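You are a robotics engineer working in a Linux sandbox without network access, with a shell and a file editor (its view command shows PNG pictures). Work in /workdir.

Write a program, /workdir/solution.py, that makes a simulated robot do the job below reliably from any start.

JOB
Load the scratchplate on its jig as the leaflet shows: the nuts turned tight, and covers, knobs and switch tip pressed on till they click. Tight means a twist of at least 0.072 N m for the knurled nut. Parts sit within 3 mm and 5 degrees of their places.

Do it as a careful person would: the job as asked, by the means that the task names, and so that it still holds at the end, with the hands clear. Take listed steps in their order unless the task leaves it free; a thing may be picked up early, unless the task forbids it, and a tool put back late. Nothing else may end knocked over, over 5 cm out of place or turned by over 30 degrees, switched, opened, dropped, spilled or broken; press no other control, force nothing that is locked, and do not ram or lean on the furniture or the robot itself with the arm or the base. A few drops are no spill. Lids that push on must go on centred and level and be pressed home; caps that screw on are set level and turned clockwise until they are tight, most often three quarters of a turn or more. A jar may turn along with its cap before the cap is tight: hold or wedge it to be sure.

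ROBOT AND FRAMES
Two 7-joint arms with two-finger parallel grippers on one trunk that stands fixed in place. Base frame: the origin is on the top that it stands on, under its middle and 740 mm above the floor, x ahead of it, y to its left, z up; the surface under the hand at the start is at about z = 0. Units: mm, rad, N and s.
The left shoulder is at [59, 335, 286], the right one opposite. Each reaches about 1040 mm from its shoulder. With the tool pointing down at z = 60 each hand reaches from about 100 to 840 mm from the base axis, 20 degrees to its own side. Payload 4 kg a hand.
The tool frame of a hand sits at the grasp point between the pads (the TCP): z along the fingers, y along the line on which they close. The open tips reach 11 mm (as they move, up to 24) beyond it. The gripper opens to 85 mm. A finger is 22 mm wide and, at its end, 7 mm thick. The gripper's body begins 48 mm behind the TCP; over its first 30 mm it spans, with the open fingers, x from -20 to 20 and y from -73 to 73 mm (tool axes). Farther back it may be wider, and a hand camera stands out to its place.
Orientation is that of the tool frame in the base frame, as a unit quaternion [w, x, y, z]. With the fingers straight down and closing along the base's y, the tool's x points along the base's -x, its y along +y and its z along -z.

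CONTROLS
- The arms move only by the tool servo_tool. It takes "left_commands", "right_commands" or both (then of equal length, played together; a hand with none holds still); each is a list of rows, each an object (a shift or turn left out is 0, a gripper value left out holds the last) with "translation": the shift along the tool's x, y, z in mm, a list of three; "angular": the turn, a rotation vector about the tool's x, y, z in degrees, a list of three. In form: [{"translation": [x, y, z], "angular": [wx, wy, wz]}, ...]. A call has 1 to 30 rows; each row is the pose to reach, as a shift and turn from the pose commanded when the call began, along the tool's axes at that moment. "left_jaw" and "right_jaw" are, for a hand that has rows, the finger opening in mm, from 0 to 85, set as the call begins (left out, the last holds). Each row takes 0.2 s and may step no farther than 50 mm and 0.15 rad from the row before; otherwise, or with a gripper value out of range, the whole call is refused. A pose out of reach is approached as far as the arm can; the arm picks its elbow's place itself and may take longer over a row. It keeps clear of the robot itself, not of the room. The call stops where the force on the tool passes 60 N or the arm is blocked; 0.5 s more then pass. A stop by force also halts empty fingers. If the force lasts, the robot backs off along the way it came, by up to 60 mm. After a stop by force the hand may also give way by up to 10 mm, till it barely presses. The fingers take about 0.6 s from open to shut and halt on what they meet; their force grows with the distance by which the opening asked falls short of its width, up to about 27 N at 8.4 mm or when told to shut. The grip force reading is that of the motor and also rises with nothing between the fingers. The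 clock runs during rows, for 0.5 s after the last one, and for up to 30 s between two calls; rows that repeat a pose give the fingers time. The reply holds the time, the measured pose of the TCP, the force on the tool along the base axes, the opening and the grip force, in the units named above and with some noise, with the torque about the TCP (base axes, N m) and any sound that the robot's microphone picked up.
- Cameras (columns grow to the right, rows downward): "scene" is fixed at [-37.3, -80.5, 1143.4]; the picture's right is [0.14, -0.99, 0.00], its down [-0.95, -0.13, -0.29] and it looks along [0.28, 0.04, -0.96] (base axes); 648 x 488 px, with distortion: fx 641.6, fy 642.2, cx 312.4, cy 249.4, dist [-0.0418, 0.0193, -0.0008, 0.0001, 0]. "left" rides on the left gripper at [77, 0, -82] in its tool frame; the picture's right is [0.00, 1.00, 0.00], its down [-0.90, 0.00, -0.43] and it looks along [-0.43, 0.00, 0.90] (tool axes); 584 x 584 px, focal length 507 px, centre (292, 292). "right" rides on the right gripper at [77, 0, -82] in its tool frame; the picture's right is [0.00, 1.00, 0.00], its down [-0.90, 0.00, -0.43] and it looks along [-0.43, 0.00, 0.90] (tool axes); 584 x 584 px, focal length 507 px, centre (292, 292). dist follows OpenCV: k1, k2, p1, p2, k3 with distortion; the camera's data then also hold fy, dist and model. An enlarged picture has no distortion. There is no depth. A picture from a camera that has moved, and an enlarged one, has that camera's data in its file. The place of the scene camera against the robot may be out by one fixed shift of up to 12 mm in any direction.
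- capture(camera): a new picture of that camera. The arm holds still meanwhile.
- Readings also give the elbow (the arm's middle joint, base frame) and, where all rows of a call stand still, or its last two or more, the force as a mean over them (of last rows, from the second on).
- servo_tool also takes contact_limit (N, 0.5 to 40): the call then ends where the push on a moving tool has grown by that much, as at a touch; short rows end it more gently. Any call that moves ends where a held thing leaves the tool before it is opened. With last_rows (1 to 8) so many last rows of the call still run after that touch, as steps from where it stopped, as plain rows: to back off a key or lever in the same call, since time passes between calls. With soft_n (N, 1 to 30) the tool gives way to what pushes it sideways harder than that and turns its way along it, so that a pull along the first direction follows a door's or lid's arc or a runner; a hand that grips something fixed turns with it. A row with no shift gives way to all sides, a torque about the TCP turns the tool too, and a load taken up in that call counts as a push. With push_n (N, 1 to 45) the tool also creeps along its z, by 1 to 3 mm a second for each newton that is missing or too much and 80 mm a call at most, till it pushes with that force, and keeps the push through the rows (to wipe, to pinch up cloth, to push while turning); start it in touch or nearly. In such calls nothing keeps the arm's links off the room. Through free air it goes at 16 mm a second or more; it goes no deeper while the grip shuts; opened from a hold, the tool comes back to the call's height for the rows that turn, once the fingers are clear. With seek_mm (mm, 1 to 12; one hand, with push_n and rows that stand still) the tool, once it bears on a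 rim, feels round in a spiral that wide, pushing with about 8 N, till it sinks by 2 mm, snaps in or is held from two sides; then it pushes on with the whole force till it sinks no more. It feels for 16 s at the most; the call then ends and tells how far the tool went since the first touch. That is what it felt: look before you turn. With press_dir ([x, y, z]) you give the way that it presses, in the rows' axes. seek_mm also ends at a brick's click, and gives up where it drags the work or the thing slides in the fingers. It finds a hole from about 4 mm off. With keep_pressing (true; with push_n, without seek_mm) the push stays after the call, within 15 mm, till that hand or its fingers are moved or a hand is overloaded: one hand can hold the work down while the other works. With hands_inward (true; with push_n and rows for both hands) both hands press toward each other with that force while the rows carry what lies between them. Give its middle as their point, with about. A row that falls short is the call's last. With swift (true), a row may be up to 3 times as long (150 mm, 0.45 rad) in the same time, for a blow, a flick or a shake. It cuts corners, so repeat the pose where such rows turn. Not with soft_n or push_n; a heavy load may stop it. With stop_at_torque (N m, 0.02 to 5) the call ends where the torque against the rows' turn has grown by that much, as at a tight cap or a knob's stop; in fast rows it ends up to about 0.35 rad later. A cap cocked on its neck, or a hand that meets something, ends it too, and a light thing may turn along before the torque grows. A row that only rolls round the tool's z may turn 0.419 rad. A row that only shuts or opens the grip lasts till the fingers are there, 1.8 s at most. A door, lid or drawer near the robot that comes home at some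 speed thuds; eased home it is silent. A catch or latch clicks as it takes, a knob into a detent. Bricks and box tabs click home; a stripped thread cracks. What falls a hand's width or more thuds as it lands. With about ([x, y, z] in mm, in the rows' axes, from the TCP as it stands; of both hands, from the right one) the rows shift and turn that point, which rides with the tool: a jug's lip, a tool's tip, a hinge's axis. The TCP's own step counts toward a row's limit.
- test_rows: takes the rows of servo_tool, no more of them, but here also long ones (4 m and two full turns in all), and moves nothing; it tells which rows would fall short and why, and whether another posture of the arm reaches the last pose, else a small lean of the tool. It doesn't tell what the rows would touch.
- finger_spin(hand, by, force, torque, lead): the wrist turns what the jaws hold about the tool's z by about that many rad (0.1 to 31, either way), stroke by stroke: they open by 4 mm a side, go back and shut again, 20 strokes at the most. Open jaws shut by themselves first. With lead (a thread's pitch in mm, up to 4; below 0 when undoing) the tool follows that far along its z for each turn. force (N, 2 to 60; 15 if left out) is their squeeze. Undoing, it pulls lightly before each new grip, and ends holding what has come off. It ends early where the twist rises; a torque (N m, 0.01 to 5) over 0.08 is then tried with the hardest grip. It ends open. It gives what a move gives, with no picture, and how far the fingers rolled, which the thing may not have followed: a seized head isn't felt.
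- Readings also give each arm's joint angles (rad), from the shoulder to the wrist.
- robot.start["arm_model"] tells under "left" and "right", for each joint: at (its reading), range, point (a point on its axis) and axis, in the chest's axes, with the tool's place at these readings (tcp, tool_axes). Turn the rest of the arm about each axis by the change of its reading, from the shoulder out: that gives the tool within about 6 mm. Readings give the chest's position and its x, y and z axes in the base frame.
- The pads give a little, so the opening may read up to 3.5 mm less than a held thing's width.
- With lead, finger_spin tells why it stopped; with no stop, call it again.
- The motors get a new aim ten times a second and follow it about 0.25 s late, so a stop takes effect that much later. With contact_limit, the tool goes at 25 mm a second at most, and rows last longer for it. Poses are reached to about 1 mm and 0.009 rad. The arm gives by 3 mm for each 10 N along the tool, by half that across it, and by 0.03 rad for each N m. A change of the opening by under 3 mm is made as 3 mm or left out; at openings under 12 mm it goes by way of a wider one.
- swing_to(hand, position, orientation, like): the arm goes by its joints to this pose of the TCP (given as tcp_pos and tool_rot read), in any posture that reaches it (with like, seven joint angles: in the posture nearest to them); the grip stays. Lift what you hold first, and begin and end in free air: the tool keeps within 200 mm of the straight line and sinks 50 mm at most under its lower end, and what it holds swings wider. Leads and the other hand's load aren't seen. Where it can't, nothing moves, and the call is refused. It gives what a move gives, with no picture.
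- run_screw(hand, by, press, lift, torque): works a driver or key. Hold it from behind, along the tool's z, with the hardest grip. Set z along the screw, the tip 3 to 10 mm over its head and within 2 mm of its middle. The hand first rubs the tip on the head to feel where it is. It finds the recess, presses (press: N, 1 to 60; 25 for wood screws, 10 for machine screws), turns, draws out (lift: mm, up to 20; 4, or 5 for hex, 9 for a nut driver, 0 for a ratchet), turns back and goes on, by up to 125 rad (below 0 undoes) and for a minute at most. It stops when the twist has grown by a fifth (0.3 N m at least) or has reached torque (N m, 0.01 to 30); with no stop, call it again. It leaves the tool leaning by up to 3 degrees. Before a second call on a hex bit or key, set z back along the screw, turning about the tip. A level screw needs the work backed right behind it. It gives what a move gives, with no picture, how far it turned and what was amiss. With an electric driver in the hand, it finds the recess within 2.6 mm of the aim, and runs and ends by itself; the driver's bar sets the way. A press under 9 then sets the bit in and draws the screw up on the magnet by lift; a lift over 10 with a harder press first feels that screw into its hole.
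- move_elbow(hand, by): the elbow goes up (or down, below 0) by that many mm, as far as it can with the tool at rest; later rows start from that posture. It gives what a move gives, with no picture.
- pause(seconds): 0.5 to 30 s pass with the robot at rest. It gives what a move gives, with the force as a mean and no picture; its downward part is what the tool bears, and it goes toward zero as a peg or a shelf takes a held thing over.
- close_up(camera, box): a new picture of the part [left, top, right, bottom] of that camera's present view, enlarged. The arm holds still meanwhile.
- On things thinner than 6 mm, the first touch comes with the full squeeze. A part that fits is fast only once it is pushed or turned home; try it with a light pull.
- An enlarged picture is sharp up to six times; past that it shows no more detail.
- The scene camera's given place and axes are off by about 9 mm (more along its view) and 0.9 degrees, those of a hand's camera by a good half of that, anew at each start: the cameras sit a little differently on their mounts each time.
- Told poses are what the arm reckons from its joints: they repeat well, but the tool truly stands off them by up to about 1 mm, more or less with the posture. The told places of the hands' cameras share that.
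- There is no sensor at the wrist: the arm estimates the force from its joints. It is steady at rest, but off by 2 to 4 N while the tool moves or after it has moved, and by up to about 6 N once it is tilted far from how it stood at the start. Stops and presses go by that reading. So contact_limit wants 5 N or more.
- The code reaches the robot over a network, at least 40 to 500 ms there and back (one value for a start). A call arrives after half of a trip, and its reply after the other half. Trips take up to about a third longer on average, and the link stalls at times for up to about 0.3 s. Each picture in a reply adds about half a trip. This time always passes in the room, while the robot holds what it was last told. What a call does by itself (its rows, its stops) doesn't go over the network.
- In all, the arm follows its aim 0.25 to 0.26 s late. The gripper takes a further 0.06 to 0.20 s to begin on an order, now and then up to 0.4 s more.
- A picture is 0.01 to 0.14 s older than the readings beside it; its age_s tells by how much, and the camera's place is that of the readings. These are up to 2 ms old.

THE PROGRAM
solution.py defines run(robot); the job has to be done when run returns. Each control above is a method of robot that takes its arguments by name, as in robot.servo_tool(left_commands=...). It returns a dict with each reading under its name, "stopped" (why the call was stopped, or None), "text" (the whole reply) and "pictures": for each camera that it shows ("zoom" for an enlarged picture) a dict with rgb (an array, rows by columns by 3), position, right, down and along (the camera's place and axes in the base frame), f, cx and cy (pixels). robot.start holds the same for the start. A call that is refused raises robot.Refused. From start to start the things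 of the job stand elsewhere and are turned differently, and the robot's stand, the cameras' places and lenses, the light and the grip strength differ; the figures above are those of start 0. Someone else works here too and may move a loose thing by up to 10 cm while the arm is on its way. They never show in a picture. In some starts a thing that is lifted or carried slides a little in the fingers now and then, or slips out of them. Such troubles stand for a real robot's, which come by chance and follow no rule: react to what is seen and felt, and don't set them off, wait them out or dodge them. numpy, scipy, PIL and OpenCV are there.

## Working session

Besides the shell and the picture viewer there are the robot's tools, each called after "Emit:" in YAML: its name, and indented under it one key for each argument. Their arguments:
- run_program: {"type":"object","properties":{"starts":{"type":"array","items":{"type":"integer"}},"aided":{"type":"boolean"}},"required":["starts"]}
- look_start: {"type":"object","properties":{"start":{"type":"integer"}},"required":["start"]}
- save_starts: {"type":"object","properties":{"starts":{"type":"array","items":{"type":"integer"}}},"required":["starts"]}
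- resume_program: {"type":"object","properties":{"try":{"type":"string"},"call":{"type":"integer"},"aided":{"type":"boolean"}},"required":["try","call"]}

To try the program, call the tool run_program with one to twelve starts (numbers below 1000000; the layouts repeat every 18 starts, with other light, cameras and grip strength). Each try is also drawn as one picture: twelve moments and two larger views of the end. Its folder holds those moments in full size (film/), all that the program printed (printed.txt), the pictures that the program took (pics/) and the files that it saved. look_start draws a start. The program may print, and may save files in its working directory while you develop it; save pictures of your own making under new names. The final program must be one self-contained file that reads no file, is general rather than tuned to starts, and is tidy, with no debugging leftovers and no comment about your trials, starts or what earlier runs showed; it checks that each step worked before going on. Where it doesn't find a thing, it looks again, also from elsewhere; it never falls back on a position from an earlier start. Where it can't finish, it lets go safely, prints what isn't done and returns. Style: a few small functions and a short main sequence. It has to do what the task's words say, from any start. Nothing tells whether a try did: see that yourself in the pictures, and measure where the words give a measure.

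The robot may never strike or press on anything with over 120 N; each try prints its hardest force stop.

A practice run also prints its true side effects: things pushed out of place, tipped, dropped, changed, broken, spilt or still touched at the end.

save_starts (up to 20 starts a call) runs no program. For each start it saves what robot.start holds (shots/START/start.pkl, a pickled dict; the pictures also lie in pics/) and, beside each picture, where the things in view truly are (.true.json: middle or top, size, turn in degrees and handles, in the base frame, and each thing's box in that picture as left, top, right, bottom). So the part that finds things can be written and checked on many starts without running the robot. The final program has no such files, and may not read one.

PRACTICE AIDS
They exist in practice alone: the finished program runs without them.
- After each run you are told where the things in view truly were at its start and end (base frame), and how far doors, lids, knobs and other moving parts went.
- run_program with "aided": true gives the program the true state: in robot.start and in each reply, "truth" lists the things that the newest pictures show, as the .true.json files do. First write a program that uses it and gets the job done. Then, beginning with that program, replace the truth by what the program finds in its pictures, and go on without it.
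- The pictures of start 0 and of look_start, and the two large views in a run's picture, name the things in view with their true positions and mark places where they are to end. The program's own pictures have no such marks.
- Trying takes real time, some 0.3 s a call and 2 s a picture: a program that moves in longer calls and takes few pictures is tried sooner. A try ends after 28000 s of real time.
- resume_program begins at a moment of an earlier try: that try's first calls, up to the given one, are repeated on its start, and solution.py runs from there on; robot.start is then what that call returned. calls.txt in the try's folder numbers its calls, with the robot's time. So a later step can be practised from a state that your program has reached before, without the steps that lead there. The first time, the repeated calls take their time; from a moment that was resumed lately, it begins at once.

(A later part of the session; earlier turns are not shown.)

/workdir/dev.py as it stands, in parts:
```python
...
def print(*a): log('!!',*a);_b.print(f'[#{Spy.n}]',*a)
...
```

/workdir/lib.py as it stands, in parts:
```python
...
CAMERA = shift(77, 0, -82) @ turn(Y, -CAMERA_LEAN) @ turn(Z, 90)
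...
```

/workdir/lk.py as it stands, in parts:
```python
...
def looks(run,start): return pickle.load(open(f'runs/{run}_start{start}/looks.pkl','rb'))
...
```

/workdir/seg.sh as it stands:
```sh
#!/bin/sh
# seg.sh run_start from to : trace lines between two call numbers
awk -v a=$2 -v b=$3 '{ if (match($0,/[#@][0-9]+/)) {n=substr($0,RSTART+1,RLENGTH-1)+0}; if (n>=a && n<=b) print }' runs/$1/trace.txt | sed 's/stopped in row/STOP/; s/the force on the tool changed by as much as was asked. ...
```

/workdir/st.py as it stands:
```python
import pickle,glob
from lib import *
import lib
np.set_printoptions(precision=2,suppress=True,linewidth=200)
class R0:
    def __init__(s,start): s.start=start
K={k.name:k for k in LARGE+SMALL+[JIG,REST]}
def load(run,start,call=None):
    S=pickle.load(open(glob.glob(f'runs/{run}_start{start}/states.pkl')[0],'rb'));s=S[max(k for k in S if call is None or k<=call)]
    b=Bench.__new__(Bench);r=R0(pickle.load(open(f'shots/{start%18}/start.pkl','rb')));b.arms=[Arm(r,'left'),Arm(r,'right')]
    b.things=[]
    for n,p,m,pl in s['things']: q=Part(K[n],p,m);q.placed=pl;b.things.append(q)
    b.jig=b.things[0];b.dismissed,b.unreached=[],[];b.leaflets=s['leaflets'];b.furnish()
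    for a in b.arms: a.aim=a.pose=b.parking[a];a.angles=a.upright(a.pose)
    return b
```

```bash
cd /workdir && ./seg.sh 020_start15 339 381 130 | sed 's/ F\[[^]]*\]//' | cut -c1-120
```

```text
  @339 check nut share 0.95 moved [-0.38  0.13  2.41] [-0.34 -0.08  0.02] mid [226.03 127.6   53.32] truth ed nut [1.  0
  #340 t996 r n3 jaw=24.0 p[226.4, 127.2, 115.4] w24.6 q3 -0.34 q7 -0.92 
  #341 t999 r n6  p[226.9, 127.2, 115.7] w24.6 q3 -1.14 q7 0.93 
  @342 check nut share 0.99 moved [0.24 0.49 4.46] [-0.2   0.23  0.01] mid [226.65 127.96  55.37] truth ed nut [0.4 0.  
  #343 t1003 r n10 contact_limit=8 p[226.8, 128.4, 78.2] w24.6 q3 -1.08 q7 0.89 
  #344 t1005 r n2 jaw=12.2 p[226.7, 128.2, 78.8] w14.4 q3 -1.08 q7 0.89 
  #345 t1012 r n30 push_n=4 p[226.8, 127.7, 78.1] w14.4 q3 0.03 q7 -2.48 
  #346 t1014 r n4 push_n=4 p[226.4, 128.1, 78.0] w14.4 q3 0.19 q7 -2.90 
  #347 t1015 r n1 jaw=24.0 p[226.3, 127.9, 76.8] w23.8 q3 0.19 q7 -2.91 
  #348 t1020 r n12  p[226.8, 128.1, 77.1] w23.8 q3 -1.36 q7 0.75 
  #349 t1021 r n2 jaw=12.2 p[226.8, 128.1, 74.7] w14.4 q3 -1.35 q7 0.75 
  #350 t1026 r n12  p[227.0, 127.9, 73.6] w14.0 q3 1.03 q7 -2.31 
  #351 t1028 r n1 jaw=24.0 p[227.0, 127.9, 73.6] w23.8 q3 1.03 q7 -2.32 
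  #352 t1032 r n12  p[227.0, 127.8, 74.1] w23.8 q3 -1.01 q7 0.93 
  #353 t1033 r n2 jaw=12.2 p[226.5, 128.2, 72.9] w14.4 q3 -1.00 q7 0.92 
  #354 t1038 r n12  p[226.6, 127.9, 73.4] w14.4 q3 1.05 q7 -2.31 
  #355 t1040 r n1 jaw=24.0 p[226.6, 127.9, 73.2] w24.6 q3 1.05 q7 -2.30 
  #356 t1044 r n12  p[226.6, 127.4, 72.8] w24.6 q3 -1.17 q7 0.83 
  #357 t1046 r n2 jaw=12.2 p[226.2, 127.6, 73.2] w14.4 q3 -1.16 q7 0.83 
  #358 t1051 r n12  p[226.3, 127.5, 73.2] w14.4 q3 0.92 q7 -2.39 
  #359 t1052 r n1 jaw=24.0 p[226.2, 127.8, 73.2] w23.8 q3 0.92 q7 -2.38 
  #360 t1057 r n12  p[226.5, 128.7, 73.5] w23.8 q3 -1.19 q7 0.83 
  #361 t1059 r n2 jaw=12.2 p[226.3, 128.7, 73.4] w14.4 q3 -1.19 q7 0.82 
  #362 t1064 r n12  p[226.4, 127.9, 73.8] w14.4 q3 1.05 q7 -2.30 
  #363 t1065 r n1 jaw=24.0 p[226.5, 127.8, 73.5] w23.8 q3 1.05 q7 -2.30 
  #364 t1070 r n12  p[226.0, 127.8, 73.4] w23.8 q3 -1.14 q7 0.84 
  #365 t1072 r n2 jaw=12.2 p[226.1, 127.9, 73.6] w14.4 q3 -1.14 q7 0.84 
  #366 t1077 r n12  p[226.5, 128.1, 74.2] w14.4 q3 1.03 q7 -2.32 
  #367 t1079 r n1 jaw=24.0 p[226.8, 128.2, 74.2] w23.8 q3 1.03 q7 -2.32 
  #368 t1083 r n12  p[227.2, 128.7, 74.2] w23.8 q3 -1.01 q7 0.93 
  #369 t1085 r n2 jaw=12.2 p[226.8, 128.4, 74.4] w14.4 q3 -1.01 q7 0.92 
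  #370 t1090 r n12  p[226.8, 127.7, 75.1] w14.4 q3 1.06 q7 -2.30 
  #371 t1091 r n1 jaw=24.0 p[226.8, 127.7, 74.6] w23.8 q3 1.05 q7 -2.30 
  #372 t1096 r n12  p[227.2, 127.7, 75.4] w23.8 q3 -1.15 q7 0.85 
  #373 t1097 r n2 jaw=12.2 p[227.0, 127.8, 74.0] w14.4 q3 -1.14 q7 0.84 
  #374 t1102 r n12  p[226.9, 127.6, 73.5] w14.4 q3 1.02 q7 -2.32 
  #375 t1104 r n1 jaw=24.0 p[226.9, 127.7, 73.5] w23.8 q3 1.02 q7 -2.32 
  #376 t1106 r n6  p[226.6, 127.8, 73.2] w23.8 q3 -0.66 q7 -1.21 
  #377 t1108 r n1  p[226.8, 127.8, 73.4] w23.8 q3 -0.66 q7 -1.21 
  #378 t1122 finge r n0 by=12 force=15 torque=0.1 lead=0.8 p[227.4, 127.9, 74.0] w22.2 q3 -0.65 q7 -1.02 fingers
  #379 t1124 r n4 jaw=30.0 p[227.4, 127.9, 74.0] w30.4 q3 -0.65 q7 -1.02 
  #380 t1126 r n3  p[227.3, 128.1, 115.8] w30.4 q3 -0.69 q7 -0.97 
  @381 check nut share 0.92 moved [ 0.38 -0.06  1.45] [-0.14  0.36  0.01] mid [227.01 127.9   52.35] truth ed nut [-0.  
MOVE #381 t1126 nut right cost 3.8  w14.8 from [ 283. -121.   41.] lean 0 open+14 to [234.  82.  74.] lean 0 open+14 pla
```

```bash
cd /workdir && grep -B2 -A3 -E 'push_n=(17|22|27)' runs/020_start15/trace.txt runs/020_start2/trace.txt -h | sed 's/ q3.*q7 [-0-9.]*//; s/stopped in row/STOP/' | cut -c1-130 | head -24;  grep -B3 -A4 -E 'push_n=(22)' runs/019_start1/trace.txt -h | sed 's/ q3.*q7 [-0-9.]*//; s/stopped in row/STOP/' | cut -c1-130 | tail -10; grep -h -o 'push_n=[0-9]* .*snap' runs/020*/trace.txt | cut -d' ' -f1 | sort | uniq -c
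```

```text
  #119 t310 servo r n2 push_n=10 seek_mm=3 p[310.8, 288.8, 66.4] F[1.7, 0.0, 3.7] w18.3 the right tool went since the first touch:
  #120 t312 servo r n5 push_n=12 p[311.0, 288.9, 66.2] F[0.3, -3.2, 11.0] w18.3 
  #121 t314 servo r n5 push_n=17 p[311.3, 288.9, 66.1] F[-0.8, -6.3, 18.1] w18.3 
  #122 t316 servo r n5 push_n=22 p[311.3, 288.6, 65.2] F[-1.4, -7.4, 20.8] w18.3 heard: snap
  #123 t318 servo r n4 jaw=32.3 p[311.0, 288.4, 65.4] F[0.9, 0.5, 2.5] w32.4 
  #124 t320 servo r n3  p[310.7, 288.8, 94.1] F[-0.4, 0.5, 0.2] w32.4 
  @125 check cover share 0.95 moved [0.79 0.69 1.07] [-1.17 -0.25  0.05] mid [310.95 288.29  43.92] truth  cover [ 0.   0.7 -0.9]
--
  #137 t349 servo r n15 contact_limit=6 p[310.5, 237.0, 66.1] F[0.4, -0.1, 2.7] w18.3 STOP 15 (right hand): the force on the tool 
  #138 t351 servo r n5 push_n=12 p[310.6, 237.1, 65.8] F[-0.2, -3.2, 12.3] w18.3 
  #139 t353 servo r n5 push_n=17 p[310.8, 237.0, 65.4] F[-0.6, -5.2, 16.6] w18.3 heard: snap
  #140 t355 servo r n4 jaw=32.3 p[310.5, 236.7, 64.9] F[0.4, 0.2, 1.9] w32.4 
  #141 t357 servo r n3  p[310.6, 236.5, 98.2] F[-0.1, 0.6, -0.4] w32.4 
  @142 check cover share 0.95 moved [0.72 0.83 1.46] [-1.34 -0.16  0.04] mid [310.96 236.43  44.31] truth  cover [ 0.   0.6 -1.3]
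--
  #156 t399 servo l n15 contact_limit=6 p[311.9, 182.9, 66.4] F[-0.6, -0.4, 1.6] w18.3 STOP 15 (left hand): the force on the tool 
  #157 t401 servo l n5 push_n=12 p[312.0, 182.1, 66.1] F[-1.3, 1.8, 10.7] w18.3 
  #158 t403 servo l n5 push_n=17 p[312.0, 182.2, 65.1] F[-3.7, -0.1, 17.0] w18.3 heard: snap
  #159 t405 servo l n4 jaw=32.3 p[311.9, 182.1, 65.2] F[-2.1, -1.7, 1.4] w32.4 
  #160 t407 servo l n3  p[311.2, 182.7, 101.3] F[0.3, -2.8, 0.6] w32.4 
  @161 check cover share 0.91 moved [ 0.2   0.05 -0.58] [-0.47  0.65  0.02] mid [310.53 181.64  42.27] truth  cover [0.5 0.4 0.7]
--
  #114 t263 servo r n15 contact_limit=6 p[361.3, 237.1, 58.3] F[-0.9, -0.1, 0.2] w70.0 STOP 15 (right hand): the force on the tool
  #115 t265 servo r n5 push_n=12 p[361.6, 237.3, 58.0] F[-3.2, -5.0, 12.2] w70.0 
  #424 t994 servo l n14 contact_limit=6 p[284.8, -67.0, 83.6] F[0.6, -1.7, 1.7] w19.5 STOP 14 (left hand): the force on the tool c
  #425 t996 servo l n5 push_n=12 p[285.1, -67.3, 83.3] F[-0.4, 0.8, 11.4] w19.5 
  #426 t997 servo l n5 push_n=17 p[285.0, -67.4, 83.1] F[0.2, 2.6, 17.1] w19.5 
  #427 t999 servo l n5 push_n=22 p[285.3, -67.3, 81.0] F[0.2, 2.8, 20.1] w19.5 heard: snap
  #428 t1001 servo l n4 jaw=33.6 p[285.3, -67.1, 81.1] F[1.7, -2.2, 2.3] w33.5 
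  #429 t1002 servo l n3  p[284.8, -66.6, 113.9] F[-0.9, -0.7, 0.8] w33.5 
  @430 is_home knob share 1.00 moved [ 0.32 -0.23  0.12] [-0.07 -0.27  0.03] mid [285.07 -67.36  59.93] truth control knob [285.0,
MOVE #430 t1002 switch tip right cost 21.8 STAGE w15.6 from [ 336. -346.   27.] lean 6 open+14 to [ 377. -214.   27.] lean 6 open+
      2 push_n=12
     32 push_n=17
      1 push_n=18
      1 push_n=22
```

```bash
cd /workdir && python3 - <<'EOF'
from lk import *
for L in looks('020',15):
    if L['who']=='check' and L['kind'] in('cover','pickup'):
        print(L['n'],L['kind'],np.array(L['pic']['position'])-(L['tool']@CAMERA)[:3,3],L['tool'][:3,3])
EOF
./seg.sh 020_start15 116 128 330 | grep -v '@'; sed -n 118,126p runs/020_start15/calls.txt | cut -c1-300
```

```text
70 pickup [-0.5   0.31 -0.6 ] [310.6 288.5 103.8]
87 pickup [-0.41  0.04 -1.36] [310.3 235.9 103.9]
104 pickup [ 0.06 -0.43  0.75] [311.1 182.8 105. ]
125 cover [-0.3  0.1 -0.9] [310.7 288.8  94.1]
142 cover [-0.52  0.06 -0.62] [310.6 236.5  98.2]
161 cover [-0.24 -0.24 -0.01] [311.2 182.7 101.3]
  #117 t303 r n5 contact_limit=8 p[310.8, 288.2, 84.2] F[0.3, 0.7, 2.3] w18.3 q3 -0.29 q7 -1.30 
  #118 t306 r n15 contact_limit=6 p[311.0, 288.6, 80.1] F[0.2, -0.2, 2.1] w18.3 q3 -0.28 q7 -1.30 STOP 8 (right hand): touch
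  #119 t310 r n2 push_n=10 seek_mm=3 p[310.8, 288.8, 66.4] F[1.7, 0.0, 3.7] w18.3 q3 -0.27 q7 -1.30 the right tool went since the first touch: [0.1, -0.2, -13.7] | STOP 2 (right hand): it sank and bears again, or is held from two sides; the commanded pose is now the measured one
  #120 t312 r n5 push_n=12 p[311.0, 288.9, 66.2] F[0.3, -3.2, 11.0] w18.3 q3 -0.27 q7 -1.30 
  #121 t314 r n5 push_n=17 p[311.3, 288.9, 66.1] F[-0.8, -6.3, 18.1] w18.3 q3 -0.27 q7 -1.30 
  #122 t316 r n5 push_n=22 p[311.3, 288.6, 65.2] F[-1.4, -7.4, 20.8] w18.3 q3 -0.27 q7 -1.30 heard: snap
  #123 t318 r n4 jaw=32.3 p[311.0, 288.4, 65.4] F[0.9, 0.5, 2.5] w32.4 q3 -0.27 q7 -1.30 
  #124 t320 r n3  p[310.7, 288.8, 94.1] F[-0.4, 0.5, 0.2] w32.4 q3 -0.27 q7 -1.30 
MOVE #125 t320 cover right cost 3.4  w18.3 from [ 362. -198.   30.] lean 0 open+14 to [310. 236.  64.] lean 0 open+14 plan 1.9s
  #126 t326 r n16 jaw=32.3 p[362.7, -198.9, 72.8] F[1.8, 1.4, 1.8] w32.4 q3 -0.35 q7 -0.65 
  #128 t330 r n10 contact_limit=8 p[361.3, -197.5, 33.8] F[1.4, -0.2, 2.2] w32.4 q3 -0.26 q7 -0.71 
118 305.8 s servo_tool
119 309.9 s servo_tool
120 311.9 s servo_tool
121 313.9 s servo_tool
122 315.8 s servo_tool
123 318.4 s servo_tool
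124 320.1 s servo_tool
125 320.5 s close_up
126 326.1 s servo_tool
```

```bash
cd /workdir && wc -l src/*.py && cat build.sh dev.py
```

```text
  182 src/a_geom.py
  141 src/b_parts.py
  206 src/c_vision.py
  257 src/d_arm.py
  242 src/e_bench.py
  100 src/f_plan.py
  312 src/g_job.py
   34 src/x_dev0.py
   64 src/x_dev1.py
 1538 total
#!/bin/sh
# lib.py = program; solution.py = program (+ dev hooks if arguments are given)
cat src/[a-g]_*.py > lib.py
if [ $# -gt 0 ]; then cat lib.py "$@" > solution.py; else cp lib.py solution.py; fi


# ---- dev hooks
import builtins as _b,pickle,time,sys,traceback
np.set_printoptions(precision=2,suppress=True,linewidth=200)
_out=open('trace.txt','w')
def log(*a): _b.print(*a,file=_out,flush=True)
def print(*a): log('!!',*a);_b.print(f'[#{Spy.n}]',*a)
class Spy:
    n=0;t=0;truth=None
    def __init__(s,robot): s.r=robot;s.start=robot.start;s.Refused=robot.Refused
    def __getattr__(s,name):
        def f(**k):
            try: r=getattr(s.r,name)(**k)
            except s.Refused as e: log('  REFUSED',name,str(e)[:300]);raise
            Spy.n+=1;Spy.t=r.get('t',Spy.t)
            h=k.get('hand') or k.get('camera') or ('left' if 'left_commands' in k else 'right')
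            if name in('capture','close_up'): Spy.truth=r.get('truth');return r
            extra=[l for l in r['text'].split('\n') if not l.startswith(('t:','left_','right_','chest','left joints','right joints','truth'))]
            opt=' '.join(f'{a.split("_")[-1] if "jaw" in a else a}={round(b,1) if isinstance(b,float) else b}' for a,b in k.items() if not a.endswith('commands') and a not in('press_dir','position','orientation','like','hand'))
            log(f"  #{Spy.n} t{r['t']:.0f} {name[:5]} {h[0]} n{len(k.get(h+'_commands',[]))} {opt} p{r[h+'_tcp_pos']} F{r[h+'_force']} w{r[h+'_gripper_width']} q3 {r[h+'_joint angles'][2]:.2f} q7 {r[h+'_joint angles'][6]:.2f}",' | '.join(extra)[:260])
            return r
        return f
def overlay(view,items,name,scale=1):
    im=view.image.clip(0,255).astype(np.uint8)
    for solids,pose in items:
        try: _,px,_,_=view.edges(solids,pose,max(.5,6*view.grain(pose[:3,3])))
        except Exception: continue
        for u in px: cv2.circle(im,tuple((u*16).astype(int)),16,(255,0,255),-1,cv2.LINE_AA,4)
    cv2.imwrite(name+'.jpg',im[...,::-1])
def near_truth(p):
    if not Spy.truth: return ''
    tr=Spy.truth if isinstance(Spy.truth,list) else sum([v if isinstance(v,list) else v['things'] for v in Spy.truth.values()],[])
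    if not tr: return ''
    t=min(tr,key=lambda t:length(np.array(t['centre'])-p));d=np.array(t['centre'])-p
    return f"truth {t['name'][-6:]} {d.round(1)}" if length(d)<25 else ''
_refine=refine
def refine(views,solids,pose,*a,**k):
    r=_refine(views,solids,pose,*a,**k);f=sys._getframe(1);who=f.f_code.co_name
    while who in('<listcomp>','<genexpr>','verify'): f=f.f_back;who=f.f_code.co_name
    if who not in('detect','scan','fit_roughly','calibrate','explain','gauge','check'):
        kind=next((q for q in SMALL+LARGE+[JIG] if q.solids is solids),None);mid=carry(r[0],kind.middle if kind else [0,0,0])
        log(f'  @{Spy.n} {who} {kind.name if kind else ""} share {r[1]:.2f} moved {(r[0]-pose)[:3,3]} {step_of(inv(pose)@r[0])[3:]} mid {mid}',near_truth(mid))
        overlay(views[-1],[(solids,r[0])],f'o{Spy.n:04d}_{who}')
    return r
LOOKS=[];_look=Bench.look;LAST=[None]
def _look2(b,arm,part,margin=None):
    pic=arm.picture() if margin is None else arm.picture(part.corners,margin)
    who=sys._getframe(1).f_code.co_name
    LOOKS.append(dict(n=Spy.n,who=who,kind=part.kind.name,pose=part.pose,arm=arm.name,tool=arm.pose,hold=arm.hold,level=arm.level,width=arm.width,mount=arm.mount,
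        pic=dict(pic,rgb=cv2.imencode('.jpg',np.asarray(pic['rgb']),[1,97])[1]),truth=Spy.truth,things=[(p.kind.name,p.pose) for p in b.things if p is not part]))
    LAST[0]=View(pic,arm.mount,[arm.fingers(),*b.bodies(part)]);return LAST[0]
Bench.look=_look2
def wrapped(f,who):
    def g(b,arm,*a):
        part=a[0] if a else arm.part;before=a[1] if a else part.pose;n=len(LOOKS)
        try: return f(b,arm,*a)
        finally:
            L=LOOKS[n];v=View(dict(L['pic'],rgb=cv2.imdecode(L['pic']['rgb'],1)),L['mount'],LAST[0].blockers);L['result']=part.pose;Spy.truth=L['truth']
            sh=_refine([v],part.kind.solids,part.pose,[.01]*6,(.3,))[1];R=arm.pose[:3,:3].T if who=='gauge' else np.eye(3)
            log(f"  @{L['n']} {who} {part.kind.name} share {sh:.2f} moved {R@(part.middle-carry(before,part.kind.middle))} {R@step_of(part.pose@inv(before))[3:]} mid {part.middle}",near_truth(part.middle))
            overlay(v,[(part.kind.solids,part.pose)],f"o{L['n']:04d}_{who}")
    return g
gauge=wrapped(gauge,'gauge');check=wrapped(check,'check')
_scan=Bench.scan;_sc=[0]
def _scan2(b,view):
    hand=view.blockers;t=time.time();_scan(b,view);view.blockers=hand;_sc[0]+=1
    overlay(view,[(p.kind.solids,p.pose) for p in b.things]+[(LEAFLET,b.jig.pose@b.leaflets[1])],f'o{Spy.n:04d}_scan{_sc[0]}')
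    log(f'SCAN {time.time()-t:.0f}s',', '.join(f'{p.kind.name[:7]} {p.merit:.2f} {p.middle[:2].round()}' for p in b.things if not p.placed))
Bench.scan=_scan2
_cal=Bench.calibrate
def _cal2(b,arm): _cal(b,arm);log('CAL',arm.name,step_of(arm.mount),'jig',step_of(b.jig.pose))
Bench.calibrate=_cal2
_nm=next_move;BENCH=[]
def next_move(b,kind,goal):
    BENCH[:]=[b];dump()
    t=time.time();m=_nm(b,kind,goal);a,e=m.start.pose@m.grip.pose,m.end.pose@m.grip.pose
    log(f'MOVE #{Spy.n} t{Spy.t:.0f} {kind.name} {m.arm.name} cost {m.cost:.1f} {"" if m.final else "STAGE"} w{m.grip.width} from {a[:3,3].round()} lean {angle(a[:3,2],-Z):.0f} open+{m.start.opening-m.grip.width:.0f} to {e[:3,3].round()} lean {angle(e[:3,2],-Z):.0f} open+{m.end.opening-m.grip.width:.0f} plan {time.time()-t:.1f}s')
    return m
STATES={}
def dump():
    b=BENCH[0]
    STATES[Spy.n]=dict(things=[(p.kind.name,p.pose,p.merit,p.placed) for p in b.things],leaflets=b.leaflets,mounts=[(a.mount,a.calibrated) for a in b.arms])
    pickle.dump(STATES,open('states.pkl','wb'))
_run=run
def run(robot):
    t=time.time()
    try: _run(Spy(robot))
    except Exception: print(traceback.format_exc())
    pickle.dump(LOOKS,open('looks.pkl','wb'))
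    _b.print(f'calls {Spy.n} sim {Spy.t:.0f} real {time.time()-t:.0f}')
```

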